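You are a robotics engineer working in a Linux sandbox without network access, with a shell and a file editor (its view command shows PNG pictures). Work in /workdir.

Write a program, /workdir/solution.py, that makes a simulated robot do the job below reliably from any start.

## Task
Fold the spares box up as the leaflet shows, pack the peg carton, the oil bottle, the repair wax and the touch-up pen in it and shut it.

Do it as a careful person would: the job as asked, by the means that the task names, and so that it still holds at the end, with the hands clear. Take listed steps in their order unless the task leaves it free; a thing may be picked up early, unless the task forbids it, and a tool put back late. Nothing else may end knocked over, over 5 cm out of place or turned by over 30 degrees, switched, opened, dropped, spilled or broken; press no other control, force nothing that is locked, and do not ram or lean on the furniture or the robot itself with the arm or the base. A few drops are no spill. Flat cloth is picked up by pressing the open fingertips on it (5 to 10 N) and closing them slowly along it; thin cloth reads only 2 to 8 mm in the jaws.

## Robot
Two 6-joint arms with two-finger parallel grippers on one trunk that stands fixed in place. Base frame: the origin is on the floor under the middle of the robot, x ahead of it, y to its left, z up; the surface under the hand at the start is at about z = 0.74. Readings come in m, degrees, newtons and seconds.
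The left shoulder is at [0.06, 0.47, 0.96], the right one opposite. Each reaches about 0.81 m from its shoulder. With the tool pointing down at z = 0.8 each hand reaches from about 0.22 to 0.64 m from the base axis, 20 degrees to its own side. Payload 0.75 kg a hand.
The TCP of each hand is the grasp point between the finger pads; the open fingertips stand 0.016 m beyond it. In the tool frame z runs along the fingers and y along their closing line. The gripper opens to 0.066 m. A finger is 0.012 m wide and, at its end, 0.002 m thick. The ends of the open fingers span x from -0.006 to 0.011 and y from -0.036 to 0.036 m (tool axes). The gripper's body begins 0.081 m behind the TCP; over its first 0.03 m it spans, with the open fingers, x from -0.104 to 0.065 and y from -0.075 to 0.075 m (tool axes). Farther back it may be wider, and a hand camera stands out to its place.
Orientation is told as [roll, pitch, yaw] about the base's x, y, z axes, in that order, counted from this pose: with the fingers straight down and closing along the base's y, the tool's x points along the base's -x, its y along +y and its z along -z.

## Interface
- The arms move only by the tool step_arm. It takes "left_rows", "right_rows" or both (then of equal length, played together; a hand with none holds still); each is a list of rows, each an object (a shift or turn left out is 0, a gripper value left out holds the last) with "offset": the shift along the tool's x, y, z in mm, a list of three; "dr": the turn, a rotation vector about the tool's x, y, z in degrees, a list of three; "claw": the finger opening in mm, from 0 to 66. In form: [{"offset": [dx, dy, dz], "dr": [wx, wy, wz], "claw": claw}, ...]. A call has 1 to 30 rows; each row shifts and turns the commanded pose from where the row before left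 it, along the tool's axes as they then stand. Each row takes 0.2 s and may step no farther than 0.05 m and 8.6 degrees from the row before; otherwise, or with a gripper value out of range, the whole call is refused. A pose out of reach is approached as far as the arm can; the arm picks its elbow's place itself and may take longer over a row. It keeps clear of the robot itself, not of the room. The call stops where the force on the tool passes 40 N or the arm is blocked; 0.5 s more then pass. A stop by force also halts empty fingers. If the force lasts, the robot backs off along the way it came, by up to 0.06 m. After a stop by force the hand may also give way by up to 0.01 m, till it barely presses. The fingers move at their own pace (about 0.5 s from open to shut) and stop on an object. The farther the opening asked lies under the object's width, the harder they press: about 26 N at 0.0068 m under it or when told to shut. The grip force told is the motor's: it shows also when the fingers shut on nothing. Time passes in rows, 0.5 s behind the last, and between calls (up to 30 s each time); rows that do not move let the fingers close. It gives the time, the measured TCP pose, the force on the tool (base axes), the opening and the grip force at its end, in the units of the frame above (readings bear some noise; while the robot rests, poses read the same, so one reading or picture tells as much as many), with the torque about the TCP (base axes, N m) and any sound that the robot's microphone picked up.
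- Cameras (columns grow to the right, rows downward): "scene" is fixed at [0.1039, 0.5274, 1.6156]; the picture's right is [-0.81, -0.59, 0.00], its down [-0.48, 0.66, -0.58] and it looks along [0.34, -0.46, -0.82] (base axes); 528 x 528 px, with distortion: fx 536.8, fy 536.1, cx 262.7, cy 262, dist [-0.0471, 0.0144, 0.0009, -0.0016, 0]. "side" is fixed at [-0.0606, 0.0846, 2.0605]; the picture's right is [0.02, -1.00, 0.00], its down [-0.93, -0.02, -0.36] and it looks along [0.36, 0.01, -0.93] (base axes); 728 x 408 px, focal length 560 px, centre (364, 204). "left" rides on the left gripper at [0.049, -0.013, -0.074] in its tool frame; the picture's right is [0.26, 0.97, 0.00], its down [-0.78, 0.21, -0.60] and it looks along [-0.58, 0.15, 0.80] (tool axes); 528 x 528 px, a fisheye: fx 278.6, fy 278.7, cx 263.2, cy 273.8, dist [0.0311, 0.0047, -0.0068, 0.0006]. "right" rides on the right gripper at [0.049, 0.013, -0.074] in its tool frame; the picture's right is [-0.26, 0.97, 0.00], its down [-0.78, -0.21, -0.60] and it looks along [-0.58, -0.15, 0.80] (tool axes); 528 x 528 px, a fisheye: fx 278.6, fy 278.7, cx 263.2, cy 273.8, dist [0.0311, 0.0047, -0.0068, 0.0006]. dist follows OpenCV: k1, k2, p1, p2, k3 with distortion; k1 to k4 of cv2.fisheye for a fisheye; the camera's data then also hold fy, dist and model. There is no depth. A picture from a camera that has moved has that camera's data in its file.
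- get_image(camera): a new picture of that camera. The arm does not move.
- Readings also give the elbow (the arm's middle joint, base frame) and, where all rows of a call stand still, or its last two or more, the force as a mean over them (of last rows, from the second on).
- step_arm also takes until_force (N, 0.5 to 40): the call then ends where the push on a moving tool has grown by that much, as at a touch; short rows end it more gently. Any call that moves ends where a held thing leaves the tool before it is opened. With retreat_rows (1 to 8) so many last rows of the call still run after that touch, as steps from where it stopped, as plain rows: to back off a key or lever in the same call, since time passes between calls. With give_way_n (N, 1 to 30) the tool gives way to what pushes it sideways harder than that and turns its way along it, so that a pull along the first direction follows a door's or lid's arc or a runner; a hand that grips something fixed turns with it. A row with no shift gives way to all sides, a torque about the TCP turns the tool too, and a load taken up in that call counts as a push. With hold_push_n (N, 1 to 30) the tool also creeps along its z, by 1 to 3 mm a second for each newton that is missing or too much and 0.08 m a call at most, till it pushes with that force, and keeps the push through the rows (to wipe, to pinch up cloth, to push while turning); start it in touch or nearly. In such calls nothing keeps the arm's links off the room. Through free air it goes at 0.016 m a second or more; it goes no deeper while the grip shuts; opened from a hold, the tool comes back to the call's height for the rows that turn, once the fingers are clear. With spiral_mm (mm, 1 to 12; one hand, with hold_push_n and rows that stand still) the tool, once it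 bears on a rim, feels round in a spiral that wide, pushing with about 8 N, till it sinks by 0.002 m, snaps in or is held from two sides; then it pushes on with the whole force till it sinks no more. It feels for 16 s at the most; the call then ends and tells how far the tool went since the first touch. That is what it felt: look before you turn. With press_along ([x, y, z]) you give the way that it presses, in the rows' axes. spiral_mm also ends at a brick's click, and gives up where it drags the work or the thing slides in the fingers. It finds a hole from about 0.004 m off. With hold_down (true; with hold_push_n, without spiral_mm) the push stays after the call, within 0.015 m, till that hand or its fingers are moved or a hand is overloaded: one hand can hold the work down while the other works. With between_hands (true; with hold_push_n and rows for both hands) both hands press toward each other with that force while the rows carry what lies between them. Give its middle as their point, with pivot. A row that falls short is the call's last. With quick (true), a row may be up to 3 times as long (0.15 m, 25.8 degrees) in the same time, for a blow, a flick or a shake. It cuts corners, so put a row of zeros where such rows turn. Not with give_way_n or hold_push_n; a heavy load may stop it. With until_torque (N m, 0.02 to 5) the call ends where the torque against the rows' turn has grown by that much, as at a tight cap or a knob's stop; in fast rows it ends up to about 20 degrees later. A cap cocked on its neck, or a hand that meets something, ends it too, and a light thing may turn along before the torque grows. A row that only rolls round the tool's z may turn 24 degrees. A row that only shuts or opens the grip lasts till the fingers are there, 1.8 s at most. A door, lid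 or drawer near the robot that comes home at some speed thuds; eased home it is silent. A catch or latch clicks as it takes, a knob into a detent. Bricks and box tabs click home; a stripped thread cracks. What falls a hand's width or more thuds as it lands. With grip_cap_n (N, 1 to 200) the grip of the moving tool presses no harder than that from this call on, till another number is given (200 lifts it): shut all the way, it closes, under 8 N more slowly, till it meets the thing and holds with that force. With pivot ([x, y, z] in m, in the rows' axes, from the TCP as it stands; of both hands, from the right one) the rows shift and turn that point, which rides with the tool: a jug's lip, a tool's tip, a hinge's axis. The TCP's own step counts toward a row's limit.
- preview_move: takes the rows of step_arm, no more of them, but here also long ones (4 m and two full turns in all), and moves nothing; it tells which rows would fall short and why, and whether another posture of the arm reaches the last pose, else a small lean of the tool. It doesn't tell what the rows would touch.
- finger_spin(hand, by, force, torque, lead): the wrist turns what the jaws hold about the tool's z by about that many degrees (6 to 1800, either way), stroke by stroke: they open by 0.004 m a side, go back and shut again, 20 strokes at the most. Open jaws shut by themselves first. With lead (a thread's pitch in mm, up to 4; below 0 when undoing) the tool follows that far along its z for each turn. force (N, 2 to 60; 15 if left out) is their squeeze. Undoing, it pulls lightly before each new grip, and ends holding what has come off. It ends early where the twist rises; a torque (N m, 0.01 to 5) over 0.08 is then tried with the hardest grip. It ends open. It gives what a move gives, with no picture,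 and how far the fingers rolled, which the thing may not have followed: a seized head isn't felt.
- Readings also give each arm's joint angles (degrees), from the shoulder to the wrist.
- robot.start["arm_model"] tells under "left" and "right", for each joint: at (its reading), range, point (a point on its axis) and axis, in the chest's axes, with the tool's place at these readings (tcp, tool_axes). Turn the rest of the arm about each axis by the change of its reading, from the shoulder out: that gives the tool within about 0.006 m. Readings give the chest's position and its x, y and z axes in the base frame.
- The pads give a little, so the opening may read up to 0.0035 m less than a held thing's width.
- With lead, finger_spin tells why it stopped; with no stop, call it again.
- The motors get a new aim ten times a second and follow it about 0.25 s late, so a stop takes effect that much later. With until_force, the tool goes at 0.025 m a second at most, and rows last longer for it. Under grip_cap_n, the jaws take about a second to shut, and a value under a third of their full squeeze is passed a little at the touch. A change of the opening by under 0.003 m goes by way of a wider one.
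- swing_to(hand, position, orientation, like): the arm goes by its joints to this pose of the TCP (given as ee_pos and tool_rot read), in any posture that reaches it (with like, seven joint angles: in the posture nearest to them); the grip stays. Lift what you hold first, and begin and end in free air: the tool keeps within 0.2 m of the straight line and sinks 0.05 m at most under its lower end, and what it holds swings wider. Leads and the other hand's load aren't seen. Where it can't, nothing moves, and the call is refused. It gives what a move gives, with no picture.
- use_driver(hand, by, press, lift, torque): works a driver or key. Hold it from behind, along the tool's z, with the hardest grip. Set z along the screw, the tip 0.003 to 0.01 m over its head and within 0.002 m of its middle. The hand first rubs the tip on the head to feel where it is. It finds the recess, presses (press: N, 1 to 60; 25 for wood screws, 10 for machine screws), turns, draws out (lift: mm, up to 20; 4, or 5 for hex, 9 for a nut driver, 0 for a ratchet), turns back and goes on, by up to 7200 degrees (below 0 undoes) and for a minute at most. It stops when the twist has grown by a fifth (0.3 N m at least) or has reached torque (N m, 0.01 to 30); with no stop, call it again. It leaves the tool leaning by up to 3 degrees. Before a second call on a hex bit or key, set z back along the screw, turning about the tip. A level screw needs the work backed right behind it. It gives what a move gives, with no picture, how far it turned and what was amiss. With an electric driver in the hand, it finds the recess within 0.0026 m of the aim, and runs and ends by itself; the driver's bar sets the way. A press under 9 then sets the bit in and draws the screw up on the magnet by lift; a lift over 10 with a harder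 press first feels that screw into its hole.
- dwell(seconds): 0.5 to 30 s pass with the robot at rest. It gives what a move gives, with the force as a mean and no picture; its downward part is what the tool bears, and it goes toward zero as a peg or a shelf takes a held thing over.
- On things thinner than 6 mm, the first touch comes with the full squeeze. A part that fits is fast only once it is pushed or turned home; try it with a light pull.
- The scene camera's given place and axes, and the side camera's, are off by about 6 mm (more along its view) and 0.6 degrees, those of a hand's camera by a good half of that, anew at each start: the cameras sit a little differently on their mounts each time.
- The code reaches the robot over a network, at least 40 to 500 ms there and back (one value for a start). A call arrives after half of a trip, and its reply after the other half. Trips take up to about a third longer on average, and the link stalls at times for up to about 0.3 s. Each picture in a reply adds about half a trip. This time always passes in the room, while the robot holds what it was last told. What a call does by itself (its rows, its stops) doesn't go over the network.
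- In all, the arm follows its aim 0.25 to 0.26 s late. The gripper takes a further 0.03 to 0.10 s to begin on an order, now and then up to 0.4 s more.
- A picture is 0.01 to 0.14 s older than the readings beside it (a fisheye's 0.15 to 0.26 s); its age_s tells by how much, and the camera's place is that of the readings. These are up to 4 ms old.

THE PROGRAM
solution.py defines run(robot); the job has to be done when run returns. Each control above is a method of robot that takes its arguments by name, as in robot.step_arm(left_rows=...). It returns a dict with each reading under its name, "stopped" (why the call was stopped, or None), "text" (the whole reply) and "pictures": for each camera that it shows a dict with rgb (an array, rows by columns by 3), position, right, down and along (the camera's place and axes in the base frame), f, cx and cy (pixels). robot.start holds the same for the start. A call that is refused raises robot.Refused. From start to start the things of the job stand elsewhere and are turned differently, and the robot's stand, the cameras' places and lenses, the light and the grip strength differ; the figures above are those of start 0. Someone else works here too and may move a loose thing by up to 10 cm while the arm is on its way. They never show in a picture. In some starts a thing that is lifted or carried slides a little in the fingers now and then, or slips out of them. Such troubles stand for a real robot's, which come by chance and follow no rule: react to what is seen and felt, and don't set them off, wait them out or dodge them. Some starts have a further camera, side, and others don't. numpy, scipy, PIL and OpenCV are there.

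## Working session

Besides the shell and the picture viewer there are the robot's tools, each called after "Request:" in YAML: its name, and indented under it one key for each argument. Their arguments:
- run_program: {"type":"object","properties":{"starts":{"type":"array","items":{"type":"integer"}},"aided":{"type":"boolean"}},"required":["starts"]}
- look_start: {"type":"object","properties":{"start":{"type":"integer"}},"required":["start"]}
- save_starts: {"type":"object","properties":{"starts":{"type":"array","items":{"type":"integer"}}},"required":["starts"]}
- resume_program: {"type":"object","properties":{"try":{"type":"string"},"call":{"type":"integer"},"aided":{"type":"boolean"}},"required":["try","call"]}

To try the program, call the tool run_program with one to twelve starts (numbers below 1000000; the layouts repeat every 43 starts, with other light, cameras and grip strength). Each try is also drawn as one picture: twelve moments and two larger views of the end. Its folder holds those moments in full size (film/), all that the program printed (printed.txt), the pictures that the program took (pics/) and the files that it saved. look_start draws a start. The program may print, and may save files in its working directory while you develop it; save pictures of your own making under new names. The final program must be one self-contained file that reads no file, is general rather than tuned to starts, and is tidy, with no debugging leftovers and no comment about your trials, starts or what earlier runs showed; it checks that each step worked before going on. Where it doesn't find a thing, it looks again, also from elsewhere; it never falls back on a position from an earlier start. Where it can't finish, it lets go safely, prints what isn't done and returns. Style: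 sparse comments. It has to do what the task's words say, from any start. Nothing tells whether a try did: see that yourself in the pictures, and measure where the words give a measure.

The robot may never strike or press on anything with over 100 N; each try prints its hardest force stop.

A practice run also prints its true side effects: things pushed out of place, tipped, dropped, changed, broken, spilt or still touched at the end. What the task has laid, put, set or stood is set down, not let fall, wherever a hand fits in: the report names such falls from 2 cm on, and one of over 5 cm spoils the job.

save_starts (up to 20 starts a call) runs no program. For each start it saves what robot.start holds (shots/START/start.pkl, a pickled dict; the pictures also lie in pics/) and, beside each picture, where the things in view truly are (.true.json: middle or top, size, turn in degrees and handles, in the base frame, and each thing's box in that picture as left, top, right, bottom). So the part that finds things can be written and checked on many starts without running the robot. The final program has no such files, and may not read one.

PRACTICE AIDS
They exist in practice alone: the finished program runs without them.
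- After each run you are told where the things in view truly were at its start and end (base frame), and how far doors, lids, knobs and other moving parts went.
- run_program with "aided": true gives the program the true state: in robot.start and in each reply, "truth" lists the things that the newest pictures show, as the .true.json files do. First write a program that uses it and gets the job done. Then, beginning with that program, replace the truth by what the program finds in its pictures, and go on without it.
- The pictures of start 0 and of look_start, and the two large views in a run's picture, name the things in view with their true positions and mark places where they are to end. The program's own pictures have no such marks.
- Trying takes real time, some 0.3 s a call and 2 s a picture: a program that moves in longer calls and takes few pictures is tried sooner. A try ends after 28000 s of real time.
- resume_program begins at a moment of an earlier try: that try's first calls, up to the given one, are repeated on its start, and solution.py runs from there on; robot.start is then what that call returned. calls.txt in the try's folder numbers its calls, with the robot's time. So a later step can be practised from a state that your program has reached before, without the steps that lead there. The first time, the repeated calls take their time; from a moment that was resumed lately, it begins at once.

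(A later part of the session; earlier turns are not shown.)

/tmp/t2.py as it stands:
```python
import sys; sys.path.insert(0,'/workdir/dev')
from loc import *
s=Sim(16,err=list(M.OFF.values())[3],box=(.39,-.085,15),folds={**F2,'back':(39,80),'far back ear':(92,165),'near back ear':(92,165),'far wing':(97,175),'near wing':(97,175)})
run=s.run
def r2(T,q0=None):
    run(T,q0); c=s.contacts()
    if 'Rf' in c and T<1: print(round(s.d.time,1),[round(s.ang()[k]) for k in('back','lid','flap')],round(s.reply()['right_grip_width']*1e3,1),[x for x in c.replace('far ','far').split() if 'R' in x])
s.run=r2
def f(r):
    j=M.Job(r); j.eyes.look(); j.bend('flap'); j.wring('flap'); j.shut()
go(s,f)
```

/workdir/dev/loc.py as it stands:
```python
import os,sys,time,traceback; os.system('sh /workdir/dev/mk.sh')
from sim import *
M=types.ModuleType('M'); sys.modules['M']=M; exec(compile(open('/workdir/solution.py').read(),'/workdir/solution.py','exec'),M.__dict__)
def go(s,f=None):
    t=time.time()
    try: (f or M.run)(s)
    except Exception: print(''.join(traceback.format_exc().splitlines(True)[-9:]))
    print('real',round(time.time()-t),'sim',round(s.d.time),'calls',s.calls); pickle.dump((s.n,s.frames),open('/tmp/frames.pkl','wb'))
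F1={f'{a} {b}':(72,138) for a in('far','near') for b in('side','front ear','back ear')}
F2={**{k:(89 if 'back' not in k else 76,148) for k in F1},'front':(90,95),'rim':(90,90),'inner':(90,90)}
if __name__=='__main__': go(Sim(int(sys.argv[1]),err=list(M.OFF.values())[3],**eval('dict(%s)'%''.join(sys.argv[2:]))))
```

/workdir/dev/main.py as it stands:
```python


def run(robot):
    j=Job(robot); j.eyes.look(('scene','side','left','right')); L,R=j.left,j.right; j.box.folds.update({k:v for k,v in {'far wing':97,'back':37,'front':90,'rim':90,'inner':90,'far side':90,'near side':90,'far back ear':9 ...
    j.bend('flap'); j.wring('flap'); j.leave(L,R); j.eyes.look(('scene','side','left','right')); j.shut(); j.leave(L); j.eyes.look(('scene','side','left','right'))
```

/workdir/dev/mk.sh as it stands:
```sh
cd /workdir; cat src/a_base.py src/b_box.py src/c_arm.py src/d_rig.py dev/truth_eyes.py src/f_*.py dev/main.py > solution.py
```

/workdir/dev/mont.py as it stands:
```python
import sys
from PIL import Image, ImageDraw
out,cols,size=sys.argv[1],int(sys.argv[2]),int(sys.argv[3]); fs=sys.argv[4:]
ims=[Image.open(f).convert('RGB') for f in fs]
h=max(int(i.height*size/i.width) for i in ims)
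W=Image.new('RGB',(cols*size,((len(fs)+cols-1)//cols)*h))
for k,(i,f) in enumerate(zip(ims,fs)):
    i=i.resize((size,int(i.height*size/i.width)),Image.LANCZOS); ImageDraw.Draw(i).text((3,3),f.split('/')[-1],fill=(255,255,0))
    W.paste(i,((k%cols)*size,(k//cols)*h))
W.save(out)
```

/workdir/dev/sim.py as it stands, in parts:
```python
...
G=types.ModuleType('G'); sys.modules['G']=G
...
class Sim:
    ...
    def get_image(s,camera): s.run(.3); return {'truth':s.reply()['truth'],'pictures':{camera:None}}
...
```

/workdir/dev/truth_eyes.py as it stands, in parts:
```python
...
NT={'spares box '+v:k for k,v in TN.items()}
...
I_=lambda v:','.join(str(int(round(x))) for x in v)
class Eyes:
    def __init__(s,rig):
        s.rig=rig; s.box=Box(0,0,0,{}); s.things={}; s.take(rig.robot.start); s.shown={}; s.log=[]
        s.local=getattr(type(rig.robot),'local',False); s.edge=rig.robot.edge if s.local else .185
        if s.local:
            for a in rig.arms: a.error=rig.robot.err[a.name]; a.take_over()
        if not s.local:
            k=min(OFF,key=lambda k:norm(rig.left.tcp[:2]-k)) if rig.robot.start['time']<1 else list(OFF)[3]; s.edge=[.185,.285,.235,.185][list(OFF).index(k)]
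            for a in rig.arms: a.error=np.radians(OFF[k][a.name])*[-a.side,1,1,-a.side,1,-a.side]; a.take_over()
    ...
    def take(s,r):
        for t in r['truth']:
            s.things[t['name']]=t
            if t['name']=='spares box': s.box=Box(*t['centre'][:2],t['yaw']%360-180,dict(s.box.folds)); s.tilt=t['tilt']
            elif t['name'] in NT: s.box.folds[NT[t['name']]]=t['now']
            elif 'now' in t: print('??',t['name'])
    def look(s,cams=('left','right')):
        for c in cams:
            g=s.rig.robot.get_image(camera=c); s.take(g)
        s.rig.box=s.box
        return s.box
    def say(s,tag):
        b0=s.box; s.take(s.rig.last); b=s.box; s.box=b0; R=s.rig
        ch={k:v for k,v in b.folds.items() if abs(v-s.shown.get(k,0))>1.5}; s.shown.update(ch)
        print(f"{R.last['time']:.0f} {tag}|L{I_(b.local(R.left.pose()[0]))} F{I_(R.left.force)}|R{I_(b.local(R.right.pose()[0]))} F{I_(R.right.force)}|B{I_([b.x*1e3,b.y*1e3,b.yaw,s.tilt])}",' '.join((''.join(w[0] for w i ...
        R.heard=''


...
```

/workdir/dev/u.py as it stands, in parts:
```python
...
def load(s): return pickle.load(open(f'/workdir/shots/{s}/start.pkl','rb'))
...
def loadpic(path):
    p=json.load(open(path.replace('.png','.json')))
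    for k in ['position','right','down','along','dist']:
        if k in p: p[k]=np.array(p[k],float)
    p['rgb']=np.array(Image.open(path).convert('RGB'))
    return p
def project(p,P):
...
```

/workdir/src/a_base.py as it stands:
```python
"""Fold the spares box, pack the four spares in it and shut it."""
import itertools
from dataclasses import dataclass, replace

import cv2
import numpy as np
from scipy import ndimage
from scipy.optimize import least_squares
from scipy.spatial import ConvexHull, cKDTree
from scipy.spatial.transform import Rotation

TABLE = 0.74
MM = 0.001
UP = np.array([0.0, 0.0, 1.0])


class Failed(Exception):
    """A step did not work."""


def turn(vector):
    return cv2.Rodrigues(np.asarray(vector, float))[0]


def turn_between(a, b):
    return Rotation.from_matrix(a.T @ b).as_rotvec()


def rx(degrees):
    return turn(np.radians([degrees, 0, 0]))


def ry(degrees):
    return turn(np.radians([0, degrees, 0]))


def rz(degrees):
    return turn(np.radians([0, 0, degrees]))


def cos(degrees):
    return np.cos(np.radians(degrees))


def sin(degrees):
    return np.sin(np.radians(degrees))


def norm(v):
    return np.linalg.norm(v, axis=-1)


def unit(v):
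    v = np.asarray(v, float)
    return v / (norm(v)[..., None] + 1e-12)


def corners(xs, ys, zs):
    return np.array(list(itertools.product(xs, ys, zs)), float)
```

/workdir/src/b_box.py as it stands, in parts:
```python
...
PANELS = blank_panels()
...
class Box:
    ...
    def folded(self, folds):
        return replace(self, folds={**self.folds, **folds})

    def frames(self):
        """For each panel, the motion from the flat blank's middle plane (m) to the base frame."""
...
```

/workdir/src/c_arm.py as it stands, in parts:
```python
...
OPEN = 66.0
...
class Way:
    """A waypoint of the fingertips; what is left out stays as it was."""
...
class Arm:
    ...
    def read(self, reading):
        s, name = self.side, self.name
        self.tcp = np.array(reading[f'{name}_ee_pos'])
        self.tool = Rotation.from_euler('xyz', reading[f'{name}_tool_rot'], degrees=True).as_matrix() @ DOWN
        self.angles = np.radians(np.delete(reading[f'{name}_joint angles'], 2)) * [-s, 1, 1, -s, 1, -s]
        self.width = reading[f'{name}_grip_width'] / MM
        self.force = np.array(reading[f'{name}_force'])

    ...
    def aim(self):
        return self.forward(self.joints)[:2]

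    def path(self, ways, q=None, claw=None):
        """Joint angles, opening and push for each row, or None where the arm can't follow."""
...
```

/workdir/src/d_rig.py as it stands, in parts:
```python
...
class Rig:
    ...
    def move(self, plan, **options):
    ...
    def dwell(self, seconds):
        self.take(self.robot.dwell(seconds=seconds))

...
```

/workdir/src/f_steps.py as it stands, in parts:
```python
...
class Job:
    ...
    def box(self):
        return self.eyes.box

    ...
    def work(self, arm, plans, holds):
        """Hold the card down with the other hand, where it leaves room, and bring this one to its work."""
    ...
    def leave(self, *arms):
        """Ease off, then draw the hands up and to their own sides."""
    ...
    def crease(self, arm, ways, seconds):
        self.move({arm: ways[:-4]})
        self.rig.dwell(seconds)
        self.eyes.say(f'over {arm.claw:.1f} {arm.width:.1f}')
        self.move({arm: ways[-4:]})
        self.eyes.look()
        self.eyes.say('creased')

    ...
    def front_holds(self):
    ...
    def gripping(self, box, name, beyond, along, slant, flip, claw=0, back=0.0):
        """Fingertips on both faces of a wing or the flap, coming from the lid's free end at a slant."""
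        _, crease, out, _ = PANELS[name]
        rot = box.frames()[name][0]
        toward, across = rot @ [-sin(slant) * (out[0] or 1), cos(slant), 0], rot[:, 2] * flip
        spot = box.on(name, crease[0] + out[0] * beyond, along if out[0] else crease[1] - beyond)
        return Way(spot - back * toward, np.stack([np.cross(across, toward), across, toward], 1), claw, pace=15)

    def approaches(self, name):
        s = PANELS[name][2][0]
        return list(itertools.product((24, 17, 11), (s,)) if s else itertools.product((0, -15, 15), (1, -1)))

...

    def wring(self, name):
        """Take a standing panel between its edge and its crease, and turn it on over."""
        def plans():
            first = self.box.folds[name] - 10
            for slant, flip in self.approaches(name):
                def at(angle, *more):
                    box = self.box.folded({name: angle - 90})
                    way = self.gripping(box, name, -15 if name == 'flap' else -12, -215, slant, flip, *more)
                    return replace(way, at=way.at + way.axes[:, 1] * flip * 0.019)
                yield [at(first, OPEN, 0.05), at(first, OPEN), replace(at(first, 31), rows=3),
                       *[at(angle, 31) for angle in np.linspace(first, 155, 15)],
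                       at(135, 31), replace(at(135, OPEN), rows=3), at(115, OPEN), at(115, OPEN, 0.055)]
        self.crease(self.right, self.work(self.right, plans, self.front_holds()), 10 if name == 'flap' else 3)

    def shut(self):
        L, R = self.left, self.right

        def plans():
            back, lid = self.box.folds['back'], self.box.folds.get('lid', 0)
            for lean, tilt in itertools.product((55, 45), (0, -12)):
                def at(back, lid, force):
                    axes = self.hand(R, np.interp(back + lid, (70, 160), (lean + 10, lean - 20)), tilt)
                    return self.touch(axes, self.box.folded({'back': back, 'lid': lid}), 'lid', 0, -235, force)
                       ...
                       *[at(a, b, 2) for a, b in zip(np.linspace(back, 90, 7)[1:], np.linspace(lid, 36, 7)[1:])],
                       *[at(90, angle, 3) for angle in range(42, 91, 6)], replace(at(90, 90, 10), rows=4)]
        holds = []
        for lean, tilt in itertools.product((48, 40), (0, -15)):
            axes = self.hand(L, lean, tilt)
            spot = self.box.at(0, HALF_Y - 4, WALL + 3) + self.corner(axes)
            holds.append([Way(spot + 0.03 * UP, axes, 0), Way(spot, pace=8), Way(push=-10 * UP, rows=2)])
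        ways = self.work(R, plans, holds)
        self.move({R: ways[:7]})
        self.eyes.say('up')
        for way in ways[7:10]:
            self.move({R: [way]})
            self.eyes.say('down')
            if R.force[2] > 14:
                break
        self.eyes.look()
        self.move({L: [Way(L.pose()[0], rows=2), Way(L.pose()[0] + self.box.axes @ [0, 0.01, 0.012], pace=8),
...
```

Request:
resume_program:
  try: "039_start16"
  call: 262
  aided: true

```text
start 16: the program ran to its end; ended at 810 s after 67 calls; force stops 0; side effects: none; picture: runs/041_start16/film.png
truly, at the start (base frame, m): spares box middle [0.39, -0.015, 0.741], turned 166.0 degrees; peg carton middle [0.272, 0.236, 0.753], turned 25.0 degrees; spares box inside top [0.39, -0.017, 0.743], turned 166.0 degrees; oil bottle middle [0.418, 0.223, 0.753], turned -143.0 degrees; repair wax middle [0.542, 0.26, 0.751], turned 44.0 degrees; touch-up pen middle [0.552, 0.176, 0.748], turned 179.0 degrees; screw-in leg middle [0.35, 0.325, 0.789], turned -90.0 degrees; screw-in leg middle [0.35, 0.412, 0.789], turned -90.0 degrees; screw-in leg middle [0.26, 0.325, 0.789], turned -90.0 degrees; screw-in leg middle [0.26, 0.412, 0.789], turned -90.0 degrees; orange locking pin middle [0.44, 0.365, 0.759], turned -90.0 degrees; orange locking pin middle [0.44, 0.415, 0.759], turned -90.0 degrees; orange locking pin middle [0.49, 0.365, 0.759], turned -90.0 degrees; orange locking pin middle [0.49, 0.415, 0.759], turned -90.0 degrees; spares box right back ear middle [0.254, -0.084, 0.741], turned to 0.0 degrees (shut 90.0, open 0.0); spares box right side middle [0.278, 0.013, 0.741], turned to 0.0 degrees (shut 90.0, open 0.0)
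truly, at the end (base frame, m): spares box middle [0.376, -0.022, 0.741], turned -166.0 degrees; peg carton middle [0.272, 0.236, 0.753], turned 25.0 degrees; spares box inside top [0.376, -0.023, 0.743], turned -166.0 degrees; oil bottle middle [0.418, 0.223, 0.753], turned -143.0 degrees; repair wax middle [0.542, 0.26, 0.751], turned 44.0 degrees; touch-up pen middle [0.552, 0.176, 0.748], turned 179.0 degrees; spares box lid middle [0.398, -0.107, 0.848], turned to 53.2 degrees (shut 90.0, open 0.0); spares box right lid wing middle [0.312, -0.11, 0.847], turned to 99.0 degrees (shut 90.0, open 0.0); spares box lid flap middle [0.39, -0.078, 0.932], turned to 26.0 degrees (shut 90.0, open 0.0); spares box wall top middle [0.358, 0.05, 0.79], turned to 87.3 degrees (shut 90.0, open 0.0); spares box back wall middle [0.398, -0.111, 0.76], turned to 51.4 degrees (shut 90.0, open 0.0); spares box right back ear middle [0.332, -0.109, 0.765], turned to 89.2 degrees (shut 90.0, open 0.0); spares box front wall middle [0.357, 0.053, 0.766], turned to 89.4 degrees (shut 90.0, open 0.0); spares box left lid wing middle [0.475, -0.069, 0.847], turned to 96.8 degrees (shut 90.0, open 0.0); spares box inner wall middle [0.359, 0.046, 0.766], turned to 91.9 degrees (shut 90.0, open 0.0); spares box left back ear middle [0.456, -0.077, 0.765], turned to 88.9 degrees (shut 90.0, open 0.0)
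truly, parts that move: spares box right back ear turns from 90 (shut) to 0 (open) degrees: 0 at the start, 0 to 92.7 on the way, 89.2 at the end; spares box right side turns from 90 (shut) to 0 (open) degrees: 0 at the start, 0 to 91.5 on the way, 91.3 at the end; spares box front wall turns from 90 (shut) to 0 (open) degrees: 89.7 at the start, 89.4 to 90.4 on the way, 89.4 at the end; spares box inner wall turns from 90 (shut) to 0 (open) degrees: 91.6 at the start, 91 to 92.5 on the way, 91.9 at the end; spares box wall top turns from 90 (shut) to 0 (open) degrees: 89.1 at the start, 87.2 to 89.1 on the way, 87.3 at the end; spares box right lid wing turns from 90 (shut) to 0 (open) degrees: 99.3 at the start, 99 to 99.3 on the way, 99 at the end; spares box lid flap turns from 90 (shut) to 0 (open) degrees: -7.6 at the start, -7.6 to 139.5 on the way, 26 at the end; spares box left side turns from 90 (shut) to 0 (open) degrees: 91.3 at the start, 91.1 to 91.3 on the way, 91.1 at the end
680 over 0.0 1.7|L3,73,4 F-1,0,20|R1,-252,52 F-1,0,0|B387,-75,17,0 front90 inner92 rim88 nw99 flap140 fs91 ns91 nbe92 fbe91 fw97 back14  
685 creased|L3,73,4 F-1,1,20|R1,-225,149 F1,0,1|B387,-75,17,0 flap80 back37  
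709 over 31.0 31.5|L3,72,4 F-1,1,20|R2,-221,95 F1,-2,1|B387,-74,17,0 flap106 back26  
713 creased|L3,72,4 F0,1,20|R1,-234,158 F1,0,0|B387,-74,17,0 flap81 back37 nfe90  
742 up|L-2,75,51 F-1,1,9|R0,-14,134 F1,-1,1|B377,-15,15,1 lid36 back91  
743 down|L-2,75,51 F0,2,11|R0,-4,125 F1,-1,0|B377,-15,15,1 lid43  
744 down|L-2,75,51 F-1,2,11|R-1,4,116 F1,-1,0|B377,-15,15,0 lid50  
746 down|L-2,76,51 F-1,2,10|R-1,11,107 F0,0,1|B377,-16,15,0 lid56  
750 down|L-2,125,89 F2,1,-2|R-2,15,98 F-1,-1,1|B376,-13,15,0 lid62  
752 down|L-3,124,89 F1,1,-1|R-1,20,88 F1,0,1|B376,-12,15,0 lid68  
753 down|L-4,123,89 F0,0,0|R-2,23,79 F-1,0,0|B377,-11,15,0 lid74  
755 down|L-4,123,89 F0,0,-2|R-2,24,68 F0,0,1|B377,-10,15,0 flap64 lid81  
756 down|L-5,122,89 F0,0,0|R-1,26,60 F0,-1,2|B378,-9,15,0 flap40 lid85  
758 down|L-7,120,89 F0,0,0|R-1,26,56 F-2,-3,10|B379,-7,15,0 flap5 lid88  
760 down|L-7,120,89 F0,-1,0|R-1,26,55 F1,1,13|B379,-7,15,0   
783 shut|L-3,134,89 F0,0,0|R-28,-102,108 F1,0,-1|B376,-22,14,0 flap26 lid53 nbe89 fbe89 back51  
805 later|L-3,134,90 F1,-1,0|R-28,-102,109 F0,-1,1|B376,-22,14,0
```

View /workdir/runs/041_start16/film.png

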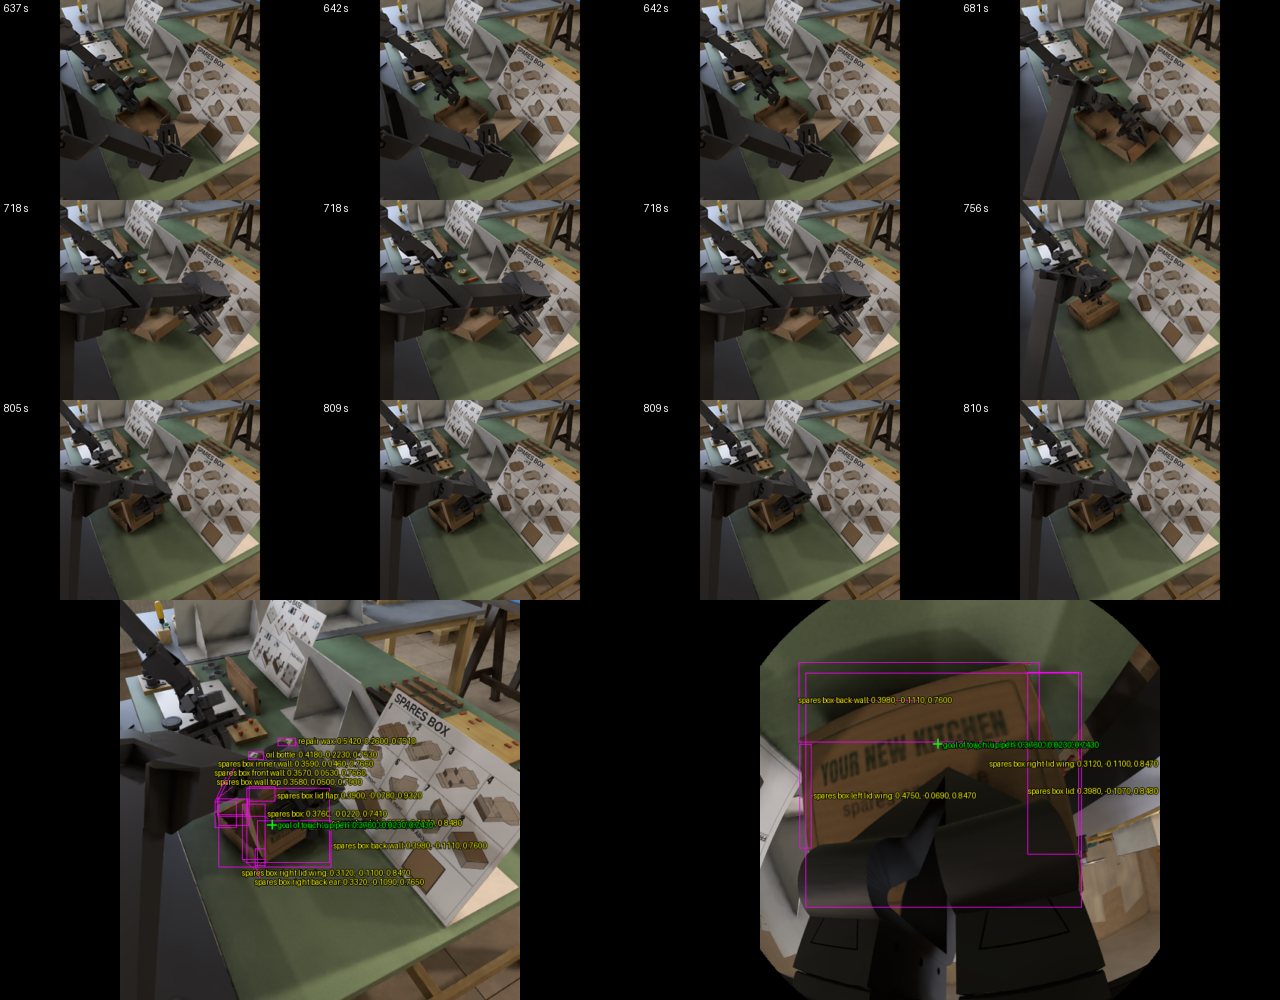

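```bash
cd /workdir; grep " 6[89][0-9]\.. s" runs/041_start16/calls.txt
```

```text
280 680.5 s dwell
281 684.7 s step_arm
282 685.0 s get_image
283 685.4 s get_image
284 686.0 s preview_move
285 692.2 s step_arm
286 698.2 s step_arm
```

```bash
cd /workdir; ls runs/041_start16/pics | tr '\n' ' '; grep " 7[1-4][0-9]\.. s" runs/041_start16/calls.txt | tr '\n' ';'
```

```text
319_right.json 319_right.png 322_scene.json 322_scene.png 323_side.json 323_side.png 324_left.json 324_left.png 325_right.json 325_right.png 330_left.json 330_left.png 331_right.json 331_right.png 340_left.json 340_left.png 341_right.json 341_right.png 347_left.json 347_left.png 348_right.json 348_right.png 351_scene.json 351_scene.png 352_side.json 352_side.png 353_left.json 353_left.png 354_right.json 354_right.png 359_left.json 359_left.png 360_right.json 360_right.png 367_left.json 367_left.png 368_right.json 368_right.png 380_left.json 380_left.png 381_right.json 381_right.png 384_left.json 384_left.png 385_right.json 385_right.png 387_scene.json 387_scene.png 388_side.json 388_side.png 389_left.json 389_left.png 390_right.json 390_right.png 288 713.4 s step_arm;289 713.7 s get_image;290 714.1 s get_image;291 717.9 s step_arm;292 718.1 s get_image;293 718.6 s get_image;294 719.0 s get_image;295 719.4 s get_image;296 722.2 s step_arm;297 722.5 s preview_move;298 728.3 s step_arm;299 730.7 s step_arm;300 731.0 s get_image;301 731.4 s get_image;302 731.9 s preview_move;303 737.7 s step_arm;304 741.7 s step_arm;305 743.1 s step_arm;306 744.5 s step_arm;307 745.9 s step_arm;308 746.2 s get_image;309 746.6 s get_image;310 749.1 s step_arm;
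```

```bash
cd /workdir; P=runs/041_start16/pics; python3 dev/mont.py v/a.png 4 300 $P/347_left.png $P/353_left.png $P/359_left.png $P/367_left.png; for n in 347 353 359 367; do python3 -c "
import json;print(json.load(open('$P/${n}_left.json'))['position'])"; done
```

```text
[0.2911, -0.0463, 0.8128]
[0.2929, -0.0041, 0.9121]
[0.3019, 0.1401, 0.818]
[0.3018, 0.1402, 0.8171]
```

View /workdir/v/a.png

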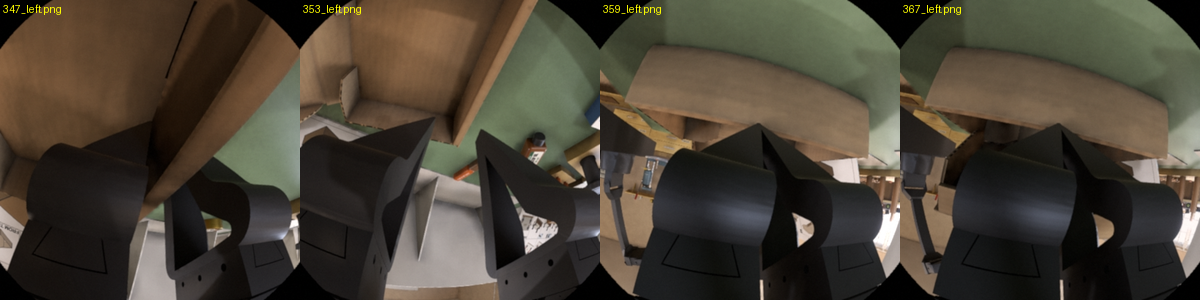

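```bash
cd /workdir; python3 - <<'E'
p='src/f_steps.py'; s=open(p).read()
a=s.index("    def wring(self"); b=s.index("    def shut(self")
s=s[:a]+'''    def wring(self, name):
        """Take a standing panel between its edge and its crease, and turn it on over."""
        lead, depth = (20, 24) if name == 'flap' else (10, 12)

        def plans():
            first = self.box.folds[name] - lead
            for slant, flip in self.approaches(name):
                def at(angle, *more):
                    way = self.gripping(self.box.folded({name: angle - 90}), name, -depth, -215, slant, flip, *more)
                    return replace(way, at=way.at + way.axes[:, 1] * flip * np.interp(angle, (60, 90), (0.012, 0.019)))
                yield [at(first, OPEN, 0.05), at(first, OPEN), replace(at(first, 28), rows=4),
                       *[at(angle, 28) for angle in np.linspace(first, 165 - lead, 15)],
                       at(130, 28), replace(at(130, OPEN), rows=3), at(110, OPEN), at(110, OPEN, 0.065)]
        ways = self.work(self.right, plans, self.front_holds())
        for part in (ways[:1], ways[1:2], ways[2:7], ways[7:11], ways[11:14]):
            self.move({self.right: part}); self.eyes.take(self.rig.robot.get_image(camera='right')); self.eyes.say(f'w {self.right.width:.1f}')
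        self.crease(self.right, ways[14:], 10 if name == 'flap' else 3)

'''+s[b:]
a=s.index("        self.move({R: ways[:7]})")
s=s[:a]+'''        self.move({R: ways[:11]})
        self.eyes.say('up')
        axes = L.aim()[1]
        finger = lambda y, z, *push: Way(self.box.at(0, y, z), axes, push=self.box.axes @ (push or (0, 0, 0)), rows=2, pace=10)
        self.move({L: [finger(80, 60), finger(90, 90)]})
        self.move({R: ways[11:12]})
        self.eyes.look()
        self.eyes.say('ready')
        self.move({L: [finger(70, 88, 0, -2, 0), finger(62, 88, 0, -3, 0)]})
        self.eyes.say('tuck')
        for way, z in zip(ways[12:15], (75, 63, 60)):
            self.move({R: [replace(way, rows=2)], L: [finger(66, z, 0, -2, 0)]})
            self.eyes.say('down')
        self.move({L: [finger(90, 66), finger(125, 90)]})
        for way in ways[15:]:
            self.move({R: [way]})
            self.eyes.say('down')
        self.rig.dwell(20)
        self.leave(R)
        self.eyes.look()
        self.eyes.say('shut')
        self.rig.dwell(20)
        self.eyes.look()
        self.eyes.say('later')
'''
open(p,'w').write(s)
E
sed -i "s/j.bend('flap'); j.wring('flap'); j.leave(L,R);/j.wring('flap'); j.leave(L);/" dev/main.py;  python3 /tmp/t2.py | grep '|\|SIM\|Fail' | tail -n +3
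```

```text
44 w 66.0|L4,74,5 F0,0,15|R-1,-211,120 F0,0,0|B391,-86,15,0 flap73  
46 w 49.0|L4,74,5 F-1,0,16|R0,-218,117 F1,-2,-2|B391,-86,15,5 lid-16 flap89  
49 w 35.4|L4,74,5 F0,0,16|R0,-210,110 F1,0,-3|B390,-86,15,5 lid-12 flap122  
51 w 32.2|L4,74,5 F0,0,15|R0,-199,104 F-1,1,1|B391,-86,15,0 back33 lid5 flap137  
53 w 31.8|L4,74,5 F0,0,15|R0,-203,94 F-2,0,2|B390,-86,15,0 flap156  
65 over 28.0 34.4|L4,74,5 F0,0,15|R0,-208,88 F-1,1,4|B391,-86,15,0 back31 lid8 flap162  
69 creased|L4,74,5 F0,0,15|R0,-244,152 F0,0,-1|B391,-86,15,0 back34 lid1 flap96  
92 up|L1,71,55 F-1,1,11|R0,16,106 F0,-3,3|B391,-87,15,2 back90 lid60 flap91  
96 ready|L1,83,90 F1,-1,-1|R0,17,97 F0,-2,3|B389,-81,15,0 lid65  
98 tuck|L-4,61,89 F-2,4,1|R0,15,97 F0,-2,3|B389,-81,15,0 back87 lid68 flap96  
100 down|L-3,65,75 F0,1,0|R0,20,87 F0,-2,4|B390,-81,15,0 lid73  
102 down|L-3,67,62 F0,1,-1|R0,23,77 F-1,-3,5|B391,-82,15,0 lid79  
103 down|L-2,68,57 F0,1,-2|R0,26,67 F-2,-4,6|B391,-82,15,0 lid84  
107 down|L-2,126,90 F1,-2,-1|R0,27,55 F-1,-2,5|B391,-82,15,0 back89 lid91  
109 down|L-1,127,90 F1,-1,-1|R0,27,54 F-1,-2,11|B390,-83,15,0 flap94  
132 shut|L-3,113,90 F0,0,0|R-28,-117,110 F2,2,-2|B384,-70,13,0 back50 lid53 flap93  
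153 later|L-3,113,90 F0,0,0|R-29,-118,110 F0,0,0|B384,-70,13,0 back47 lid50 flap90  
```

Request:
resume_program:
  try: "041_start16"
  call: 283
  aided: true

```text
start 16: the program ran to its end; ended at 837 s after 66 calls; force stops 0; side effects: none; picture: runs/042_start16/film.png
truly, at the start (base frame, m): spares box middle [0.39, -0.015, 0.741], turned 166.0 degrees; peg carton middle [0.272, 0.236, 0.753], turned 25.0 degrees; spares box inside top [0.39, -0.017, 0.743], turned 166.0 degrees; oil bottle middle [0.418, 0.223, 0.753], turned -143.0 degrees; repair wax middle [0.542, 0.26, 0.751], turned 44.0 degrees; touch-up pen middle [0.552, 0.176, 0.748], turned 179.0 degrees; screw-in leg middle [0.35, 0.325, 0.789], turned -90.0 degrees; screw-in leg middle [0.35, 0.412, 0.789], turned -90.0 degrees; screw-in leg middle [0.26, 0.325, 0.789], turned -90.0 degrees; screw-in leg middle [0.26, 0.412, 0.789], turned -90.0 degrees; orange locking pin middle [0.44, 0.365, 0.759], turned -90.0 degrees; orange locking pin middle [0.44, 0.415, 0.759], turned -90.0 degrees; orange locking pin middle [0.49, 0.365, 0.759], turned -90.0 degrees; orange locking pin middle [0.49, 0.415, 0.759], turned -90.0 degrees; spares box right back ear middle [0.254, -0.084, 0.741], turned to 0.0 degrees (shut 90.0, open 0.0); spares box right side middle [0.278, 0.013, 0.741], turned to 0.0 degrees (shut 90.0, open 0.0)
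truly, at the end (base frame, m): spares box middle [0.385, -0.069, 0.741], turned -162.0 degrees; peg carton middle [0.272, 0.236, 0.753], turned 25.0 degrees; spares box inside top [0.385, -0.071, 0.743], turned -162.0 degrees; oil bottle middle [0.418, 0.223, 0.753], turned -143.0 degrees; repair wax middle [0.542, 0.26, 0.751], turned 44.0 degrees; touch-up pen middle [0.552, 0.176, 0.748], turned 179.0 degrees; spares box wall top middle [0.362, 0.001, 0.79], turned to 86.5 degrees (shut 90.0, open 0.0); spares box right back ear middle [0.346, -0.158, 0.765], turned to 92.3 degrees (shut 90.0, open 0.0); spares box front wall middle [0.361, 0.004, 0.766], turned to 89.4 degrees (shut 90.0, open 0.0); spares box inner wall middle [0.363, -0.003, 0.766], turned to 92.6 degrees (shut 90.0, open 0.0); spares box right lid wing middle [0.365, -0.281, 0.779], turned to 99.0 degrees (shut 90.0, open 0.0); spares box right front ear middle [0.303, -0.019, 0.765], turned to 89.6 degrees (shut 90.0, open 0.0); spares box back wall middle [0.416, -0.165, 0.746], turned to 10.6 degrees (shut 90.0, open 0.0); spares box lid middle [0.445, -0.255, 0.76], turned to -2.5 degrees (shut 90.0, open 0.0); spares box left back ear middle [0.468, -0.119, 0.765], turned to 91.1 degrees (shut 90.0, open 0.0); spares box right side middle [0.298, -0.097, 0.766], turned to 91.4 degrees (shut 90.0, open 0.0)
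truly, parts that move: spares box right back ear turns from 90 (shut) to 0 (open) degrees: 0 at the start, 0 to 92.7 on the way, 92.3 at the end; spares box right side turns from 90 (shut) to 0 (open) degrees: 0 at the start, 0 to 91.5 on the way, 91.4 at the end; spares box front wall turns from 90 (shut) to 0 (open) degrees: 89.7 at the start, 89.4 to 90.5 on the way, 89.4 at the end; spares box inner wall turns from 90 (shut) to 0 (open) degrees: 91.6 at the start, 91 to 93.2 on the way, 92.6 at the end; spares box wall top turns from 90 (shut) to 0 (open) degrees: 89.1 at the start, 86.5 to 89.1 on the way, 86.5 at the end; spares box right lid wing turns from 90 (shut) to 0 (open) degrees: 99.3 at the start, 99 to 99.3 on the way, 99 at the end; spares box lid flap turns from 90 (shut) to 0 (open) degrees: -7.6 at the start, -7.6 to 139.5 on the way, 84 at the end; spares box left side turns from 90 (shut) to 0 (open) degrees: 91.3 at the start, 91.1 to 91.3 on the way, 91.1 at the end
711 w 65.5|L2,73,4 F-2,2,22|R2,-206,127 F1,-2,1|B382,-65,17,0 front90 inner93 rim87 flap138 ns91 fs91 fw97 nw99 nbe92 back37 fbe92 ffe90 nfe90  
714 w 27.4|L2,73,4 F-2,2,21|R1,-206,127 F2,-3,1|B382,-65,17,0 flap119  
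716 w 27.6|L2,73,4 F-1,2,20|R0,-198,119 F-2,0,-1|B382,-65,17,0 flap82  
719 w 27.6|L2,73,4 F-2,3,20|R0,-199,106 F0,0,0|B382,-65,17,0   
721 w 27.6|L2,73,4 F-1,1,21|R1,-203,99 F1,1,-2|B382,-65,17,0   
734 over 28.0 27.6|L2,73,4 F-1,2,20|R0,-209,90 F0,0,0|B382,-65,17,0   
738 creased|L2,73,4 F0,2,20|R-1,-237,160 F1,1,0|B382,-65,17,0 flap78 lid-2  
768 up|L0,74,52 F0,2,13|R-6,23,101 F0,0,0|B385,-70,18,0 back10  
772 ready|L-1,93,86 F1,-1,0|R-4,27,91 F1,0,0|B385,-70,18,0   
775 tuck|L-6,62,83 F-1,0,0|R-4,27,92 F0,0,0|B385,-70,18,0   
777 down|L-5,68,68 F-1,0,-1|R-3,30,81 F1,1,0|B385,-70,18,0   
778 down|L-3,66,58 F0,-2,-2|R-2,31,71 F-1,-1,0|B385,-70,18,0   
780 down|L-3,66,56 F1,1,1|R-3,32,59 F0,0,0|B385,-70,18,0   
784 down|L-2,126,87 F0,0,-1|R-2,31,49 F-2,0,-1|B385,-69,18,0   
786 down|L-2,126,87 F1,0,0|R-3,29,46 F0,0,2|B385,-69,18,0   
810 shut|L-1,125,88 F1,0,-1|R-46,-103,112 F-1,0,0|B385,-69,18,0   
832 later|L-1,125,88 F0,0,0|R-46,-102,113 F0,-1,0|B385,-69,18,0
```

```bash
cd /workdir; ls runs/042_start16/film runs/042_start16/pics | grep png | tr '\n' ' '; grep " \(68[5-9]\|69.\|70.\|71[0-4]\)\.. s" runs/042_start16/calls.txt | tr '\n' ';'; python3 dev/mont.py v/a.png 4 320 $(ls runs/042_start16/film/*.png | head -4) $(ls runs/042_start16/pics/*right.png | sed -n 3,6p)
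```

```text
00_637s.png 01_673s.png 02_673s.png 03_690s.png 04_734s.png 05_743s.png 06_743s.png 07_783s.png 08_832s.png 09_836s.png 10_836s.png 11_837s.png 342_right.png 345_scene.png 346_side.png 347_left.png 348_right.png 353_left.png 354_right.png 358_right.png 360_right.png 362_right.png 364_right.png 366_right.png 371_left.png 372_right.png 374_scene.png 375_side.png 376_left.png 377_right.png 382_left.png 383_right.png 389_left.png 390_right.png 401_left.png 402_right.png 405_left.png 406_right.png 408_scene.png 409_side.png 410_left.png 411_right.png 282 685.0 s get_image;283 685.4 s get_image;284 688.6 s step_arm;285 689.6 s swing_to;286 689.9 s get_image;287 690.4 s get_image;288 690.8 s get_image;289 691.2 s get_image;290 694.0 s step_arm;291 694.3 s preview_move;292 696.5 s step_arm;293 701.0 s step_arm;294 701.2 s get_image;295 701.6 s get_image;296 702.3 s preview_move;297 709.1 s step_arm;298 711.1 s step_arm;299 711.4 s get_image;300 713.7 s step_arm;301 714.0 s get_image;
```

View /workdir/v/a.png

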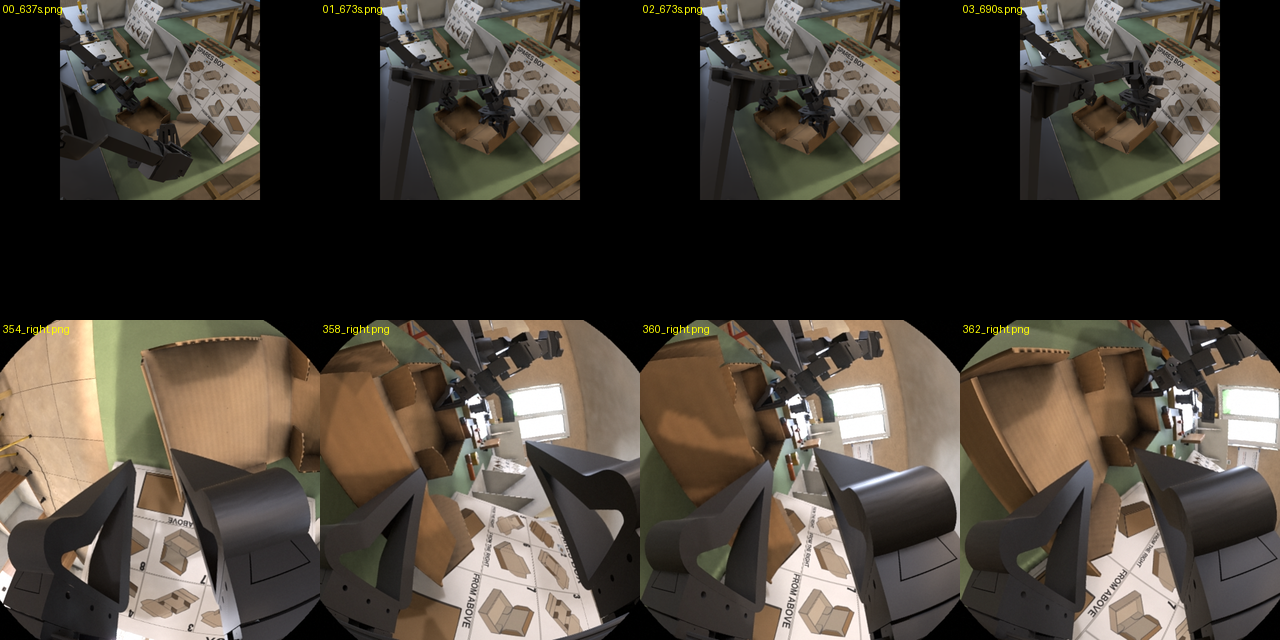

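```bash
cd /workdir; sed -e "s/j.bend('flap'); j.wring('flap'); j.shut()/j.bend('flap'); j.leave(j.left); j.wring('flap')/; s/(.39,-.085,15)/(.387,-.075,17)/; s/if 'Rf' in c and/if 'R' in c and s.d.time>34 and/" /tmp/t2.py > /tmp/t3.py; python3 /tmp/t3.py | head -20 | cut -c1-150; python3 - <<'E'
import json
for n in (342,348,354,358): 
    j=json.load(open(f'/workdir/runs/042_start16/pics/{n}_right.json')); print(j['position'],j['along'])
E
```

```text
30 over 0.0 1.9|L4,74,5 F0,0,15|R0,-254,58 F0,-1,4|B388,-75,17,0 front90 rim90 inner91 back18 lid-2 flap135 fs89 ffe90 fbe90 fw95 ns89 nfe90 nbe90 nw9
34 creased|L4,74,5 F0,0,14|R0,-223,150 F0,0,-1|B388,-76,17,0 back35 flap75  
56 w 66.0|L5,74,5 F0,0,15|R-1,-209,123 F0,0,0|B388,-76,17,0 back36 flap72  
56.9 [40, -15, 84] 52.1 ['lid/Rf2:28', 'flap/Rf1:25']
57.1 [39, -16, 87] 51.0 ['lid/Rf2:29', 'flap/Rf1:25']
57.3 [39, -17, 88] 50.5 ['lid/Rf2:29', 'flap/Rf1:25']
57.5 [38, -16, 88] 50.4 ['lid/Rf2:29', 'flap/Rf1:25']
57.7 [38, -16, 89] 50.2 ['lid/Rf2:29', 'flap/Rf1:25']
57.9 [38, -17, 89] 50.0 ['lid/Rf2:30', 'flap/Rf1:24']
58.6 [38, -17, 91] 49.5 ['lid/Rf2:29', 'flap/Rf1:25']
58.9 [38, -17, 91] 49.4 ['lid/Rf2:30', 'flap/Rf1:24']
59 w 49.5|L5,74,5 F-1,1,16|R-1,-216,121 F1,-2,-2|B388,-77,17,5 lid-17 flap91  
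59.1 [38, -17, 91] 49.3 ['lid/Rf2:30', 'flap/Rf1:25']
59.3 [37, -17, 95] 47.9 ['lid/Rf2:29', 'flap/Rf1:25']
59.5 [37, -16, 99] 46.1 ['lid/Rf2:29', 'flap/Rf1:25']
59.7 [36, -16, 104] 44.2 ['lid/Rf2:29', 'flap/Rf1:25']
59.9 [36, -15, 108] 42.3 ['lid/Rf2:29', 'flap/Rf1:25']
60.1 [36, -15, 112] 40.4 ['lid/Rf2:28', 'flap/Rf1:25']
60.3 [36, -14, 116] 38.6 ['lid/Rf2:28', 'flap/Rf1:25']
60.5 [36, -13, 120] 36.7 ['lid/Rf2:28', 'flap/Rf1:25']
[0.4006, -0.2719, 0.972] [0.6652, -0.168, -0.7276]
[0.4003, -0.272, 0.9718] [0.6652, -0.1679, -0.7276]
[0.3858, -0.2708, 0.9943] [0.6691, -0.1647, -0.7247]
[0.4222, -0.3602, 0.8853] [0.3285, 0.92, -0.2138]
```

```bash
cd /workdir; cat > dev/ov.py <<'E'
import sys; sys.path.insert(0,'/workdir/dev')
from sim import G,u,np,cv2
def overlay(path,box):
    p=u.loadpic(path); im=p['rgb'].copy()
    for k,(R,t) in box.frames().items():
        if not k: continue
        o=np.array(G.PANELS[k][3],float); P=np.vstack([np.linspace(a,b,12) for a,b in zip(o,np.roll(o,-1,0))]); P=np.c_[P,0*P[:,0]]*1e-3@R.T+t
        cv2.polylines(im,[u.project(p,P).round().astype(np.int32)],True,(0,255,255),1)
    return im
E
python3 - <<'E'
import sys; sys.path.insert(0,'/workdir/dev')
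from ov import *
f={k:90 for k in G.PANELS if 'tab' not in k and k!='base'}; f.update(back=37,lid=0,flap=80); f['far wing']=f['near wing']=98
P='/workdir/runs/042_start16/pics/'
ims=[overlay(P+'348_right.png',G.Box(.387,-.075,17,f)),overlay(P+'354_right.png',G.Box(.382,-.065,17,f)),overlay(P+'362_right.png',G.Box(.382,-.065,17,f))]
cv2.imwrite('/workdir/v/a.png',np.hstack([i[:380] for i in ims])[...,::-1])
E
```

```text
(no output)
```

View /workdir/v/a.png

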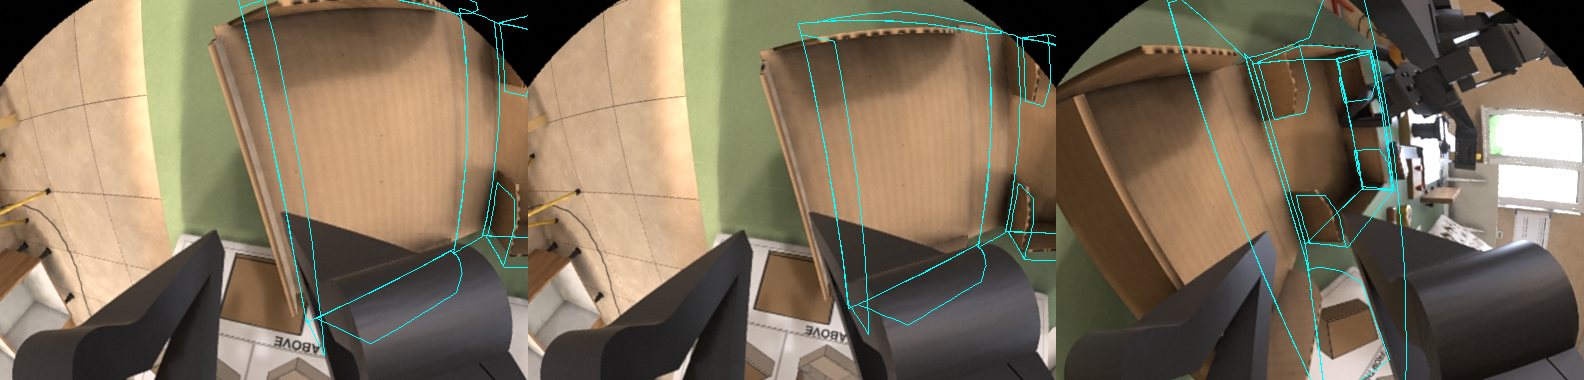

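```bash
cd /workdir; python3 - <<'E'
p='dev/truth_eyes.py'; s=open(p).read()
s=s.replace("elif t['name'] in NT: s.box.folds[NT[t['name']]]=t['now']","""elif t['name'] in NT:
                if LASTV.get(t['name'])!=t['now']: s.box.folds[NT[t['name']]]=t['now']
                LASTV[t['name']]=t['now'] if 'back wall' in t['name'] else None""").replace("class Eyes:","LASTV={}\nclass Eyes:")
open(p,'w').write(s)
E
sed -i "s/    j.wring('flap'); j.leave(L);/    print([(t['name'],t['centre'],t.get('now')) for t in j.eyes.things.values() if 'lid' in t['name'] or 'back w' in t['name']]); _l=j.eyes.look\n    def lk(*a): _l(*a); j.box.folds['back']=28\n    j.eyes.look=lk; lk(); j.wring('flap'); j.leave(L);/" dev/main.py; sh dev/mk.sh
```

```text
(no output)
```

Request:
resume_program:
  try: "041_start16"
  call: 283
  aided: true

```text
start 16: the program ran to its end; ended at 838 s after 69 calls; force stops 0; side effects: none; picture: runs/043_start16/film.png
truly, at the start (base frame, m): spares box middle [0.39, -0.015, 0.741], turned 166.0 degrees; peg carton middle [0.272, 0.236, 0.753], turned 25.0 degrees; spares box inside top [0.39, -0.017, 0.743], turned 166.0 degrees; oil bottle middle [0.418, 0.223, 0.753], turned -143.0 degrees; repair wax middle [0.542, 0.26, 0.751], turned 44.0 degrees; touch-up pen middle [0.552, 0.176, 0.748], turned 179.0 degrees; screw-in leg middle [0.35, 0.325, 0.789], turned -90.0 degrees; screw-in leg middle [0.35, 0.412, 0.789], turned -90.0 degrees; screw-in leg middle [0.26, 0.325, 0.789], turned -90.0 degrees; screw-in leg middle [0.26, 0.412, 0.789], turned -90.0 degrees; orange locking pin middle [0.44, 0.365, 0.759], turned -90.0 degrees; orange locking pin middle [0.44, 0.415, 0.759], turned -90.0 degrees; orange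 locking pin middle [0.49, 0.365, 0.759], turned -90.0 degrees; orange locking pin middle [0.49, 0.415, 0.759], turned -90.0 degrees; spares box right back ear middle [0.254, -0.084, 0.741], turned to 0.0 degrees (shut 90.0, open 0.0); spares box right side middle [0.278, 0.013, 0.741], turned to 0.0 degrees (shut 90.0, open 0.0)
truly, at the end (base frame, m): spares box middle [0.373, -0.016, 0.741], turned -164.0 degrees; peg carton middle [0.272, 0.236, 0.753], turned 25.0 degrees; spares box inside top [0.373, -0.017, 0.743], turned -164.0 degrees; oil bottle middle [0.418, 0.223, 0.753], turned -143.0 degrees; repair wax middle [0.542, 0.26, 0.751], turned 44.0 degrees; touch-up pen middle [0.552, 0.176, 0.748], turned 179.0 degrees; spares box lid middle [0.395, -0.095, 0.847], turned to 57.3 degrees (shut 90.0, open 0.0); spares box right lid wing middle [0.309, -0.1, 0.844], turned to 99.0 degrees (shut 90.0, open 0.0); spares box lid flap middle [0.384, -0.056, 0.904], turned to 101.8 degrees (shut 90.0, open 0.0); spares box wall top middle [0.353, 0.055, 0.79], turned to 86.8 degrees (shut 90.0, open 0.0); spares box right back ear middle [0.331, -0.104, 0.765], turned to 89.2 degrees (shut 90.0, open 0.0); spares box back wall middle [0.398, -0.104, 0.761], turned to 52.2 degrees (shut 90.0, open 0.0); spares box front wall middle [0.352, 0.058, 0.766], turned to 89.4 degrees (shut 90.0, open 0.0); spares box inner wall middle [0.354, 0.052, 0.766], turned to 92.4 degrees (shut 90.0, open 0.0); spares box left lid wing middle [0.472, -0.054, 0.844], turned to 96.8 degrees (shut 90.0, open 0.0); spares box left back ear middle [0.454, -0.069, 0.765], turned to 88.8 degrees (shut 90.0, open 0.0)
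truly, parts that move: spares box right back ear turns from 90 (shut) to 0 (open) degrees: 0 at the start, 0 to 92.4 on the way, 89.2 at the end; spares box right side turns from 90 (shut) to 0 (open) degrees: 0 at the start, 0 to 91.4 on the way, 91.3 at the end; spares box front wall turns from 90 (shut) to 0 (open) degrees: 90 at the start, 89.4 to 90.6 on the way, 89.4 at the end; spares box inner wall turns from 90 (shut) to 0 (open) degrees: 92.4 at the start, 91.8 to 93.3 on the way, 92.4 at the end; spares box wall top turns from 90 (shut) to 0 (open) degrees: 88.2 at the start, 86.7 to 88.2 on the way, 86.8 at the end; spares box lid flap turns from 90 (shut) to 0 (open) degrees: 79.8 at the start, 79.7 to 169.8 on the way, 101.8 at the end; spares box lid turns from 90 (shut) to 0 (open) degrees: -0.4 at the start, -39.1 to 93.3 on the way, 57.3 at the end; spares box left side turns from 90 (shut) to 0 (open) degrees: 91.2 at the start, 91.1 to 91.2 on the way, 91.1 at the end
[('spares box lid flap', [0.456, -0.301, 0.843], 79.7), ('spares box lid', [0.438, -0.244, 0.794], -0.7), ('spares box left lid wing', [0.517, -0.214, 0.811], 96.9), ('spares box right lid wing', [0.356, -0.265, 0.811], 99.1)]
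713 w 65.7|L2,72,4 F-1,1,20|R2,-220,104 F0,0,-1|B382,-65,17,0 front90 inner93 rim88 flap80 ns91 fs91 fw97 nw99 nbe92 back28 fbe92 ffe90  
716 w 42.6|L3,73,5 F-1,4,20|R0,-218,100 F0,0,0|B382,-66,17,7 flap105 lid-39 back44  
718 w 33.3|L3,73,5 F-1,0,19|R0,-212,95 F0,1,-1|B382,-67,17,6 flap126 lid-29 back40 nfe90  
720 w 30.4|L3,73,4 F1,1,18|R0,-207,87 F-1,3,0|B382,-67,17,2 flap146 lid-11 back44  
723 w 29.8|L3,73,4 F1,0,18|R0,-211,78 F-1,2,0|B382,-67,17,2 flap164  
736 over 28.0 30.2|L3,72,4 F0,-1,18|R1,-212,74 F0,3,2|B382,-67,17,0 flap170 lid23  
740 creased|L3,72,4 F0,0,18|R-17,-256,132 F1,0,-1|B382,-67,17,0 flap102 lid0 back28  
769 up|L-1,72,55 F-1,1,13|R-2,18,101 F0,0,0|B371,-7,16,0 lid61 back91  
773 ready|L-2,90,88 F-2,1,-1|R-2,22,92 F0,-1,2|B371,-5,16,0 lid67 back28  
776 tuck|L-6,62,85 F0,0,0|R-3,22,92 F-1,-2,1|B372,-5,16,0 flap108  
778 down|L-5,67,72 F1,1,-1|R-3,25,81 F2,2,1|B372,-5,16,0 flap102 lid73  
779 down|L-5,69,58 F1,-1,-1|R-2,29,71 F-1,0,1|B373,-6,16,0 lid79 back90  
781 down|L-8,72,56 F-1,0,-2|R-3,31,59 F-1,0,1|B375,-8,16,0 lid86  
785 down|L-4,131,89 F0,0,0|R-3,32,48 F1,0,0|B375,-8,16,0 lid92 back28  
787 down|L-4,131,89 F0,0,0|R-3,31,48 F0,2,8|B375,-8,16,0 back90  
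811 shut|L0,138,89 F0,0,0|R-36,-94,111 F0,0,1|B373,-16,16,0 lid57 nbe89 back28 fbe89  
833 later|L0,137,89 F0,0,1|R-35,-93,112 F0,0,0|B373,-16,16,0
```

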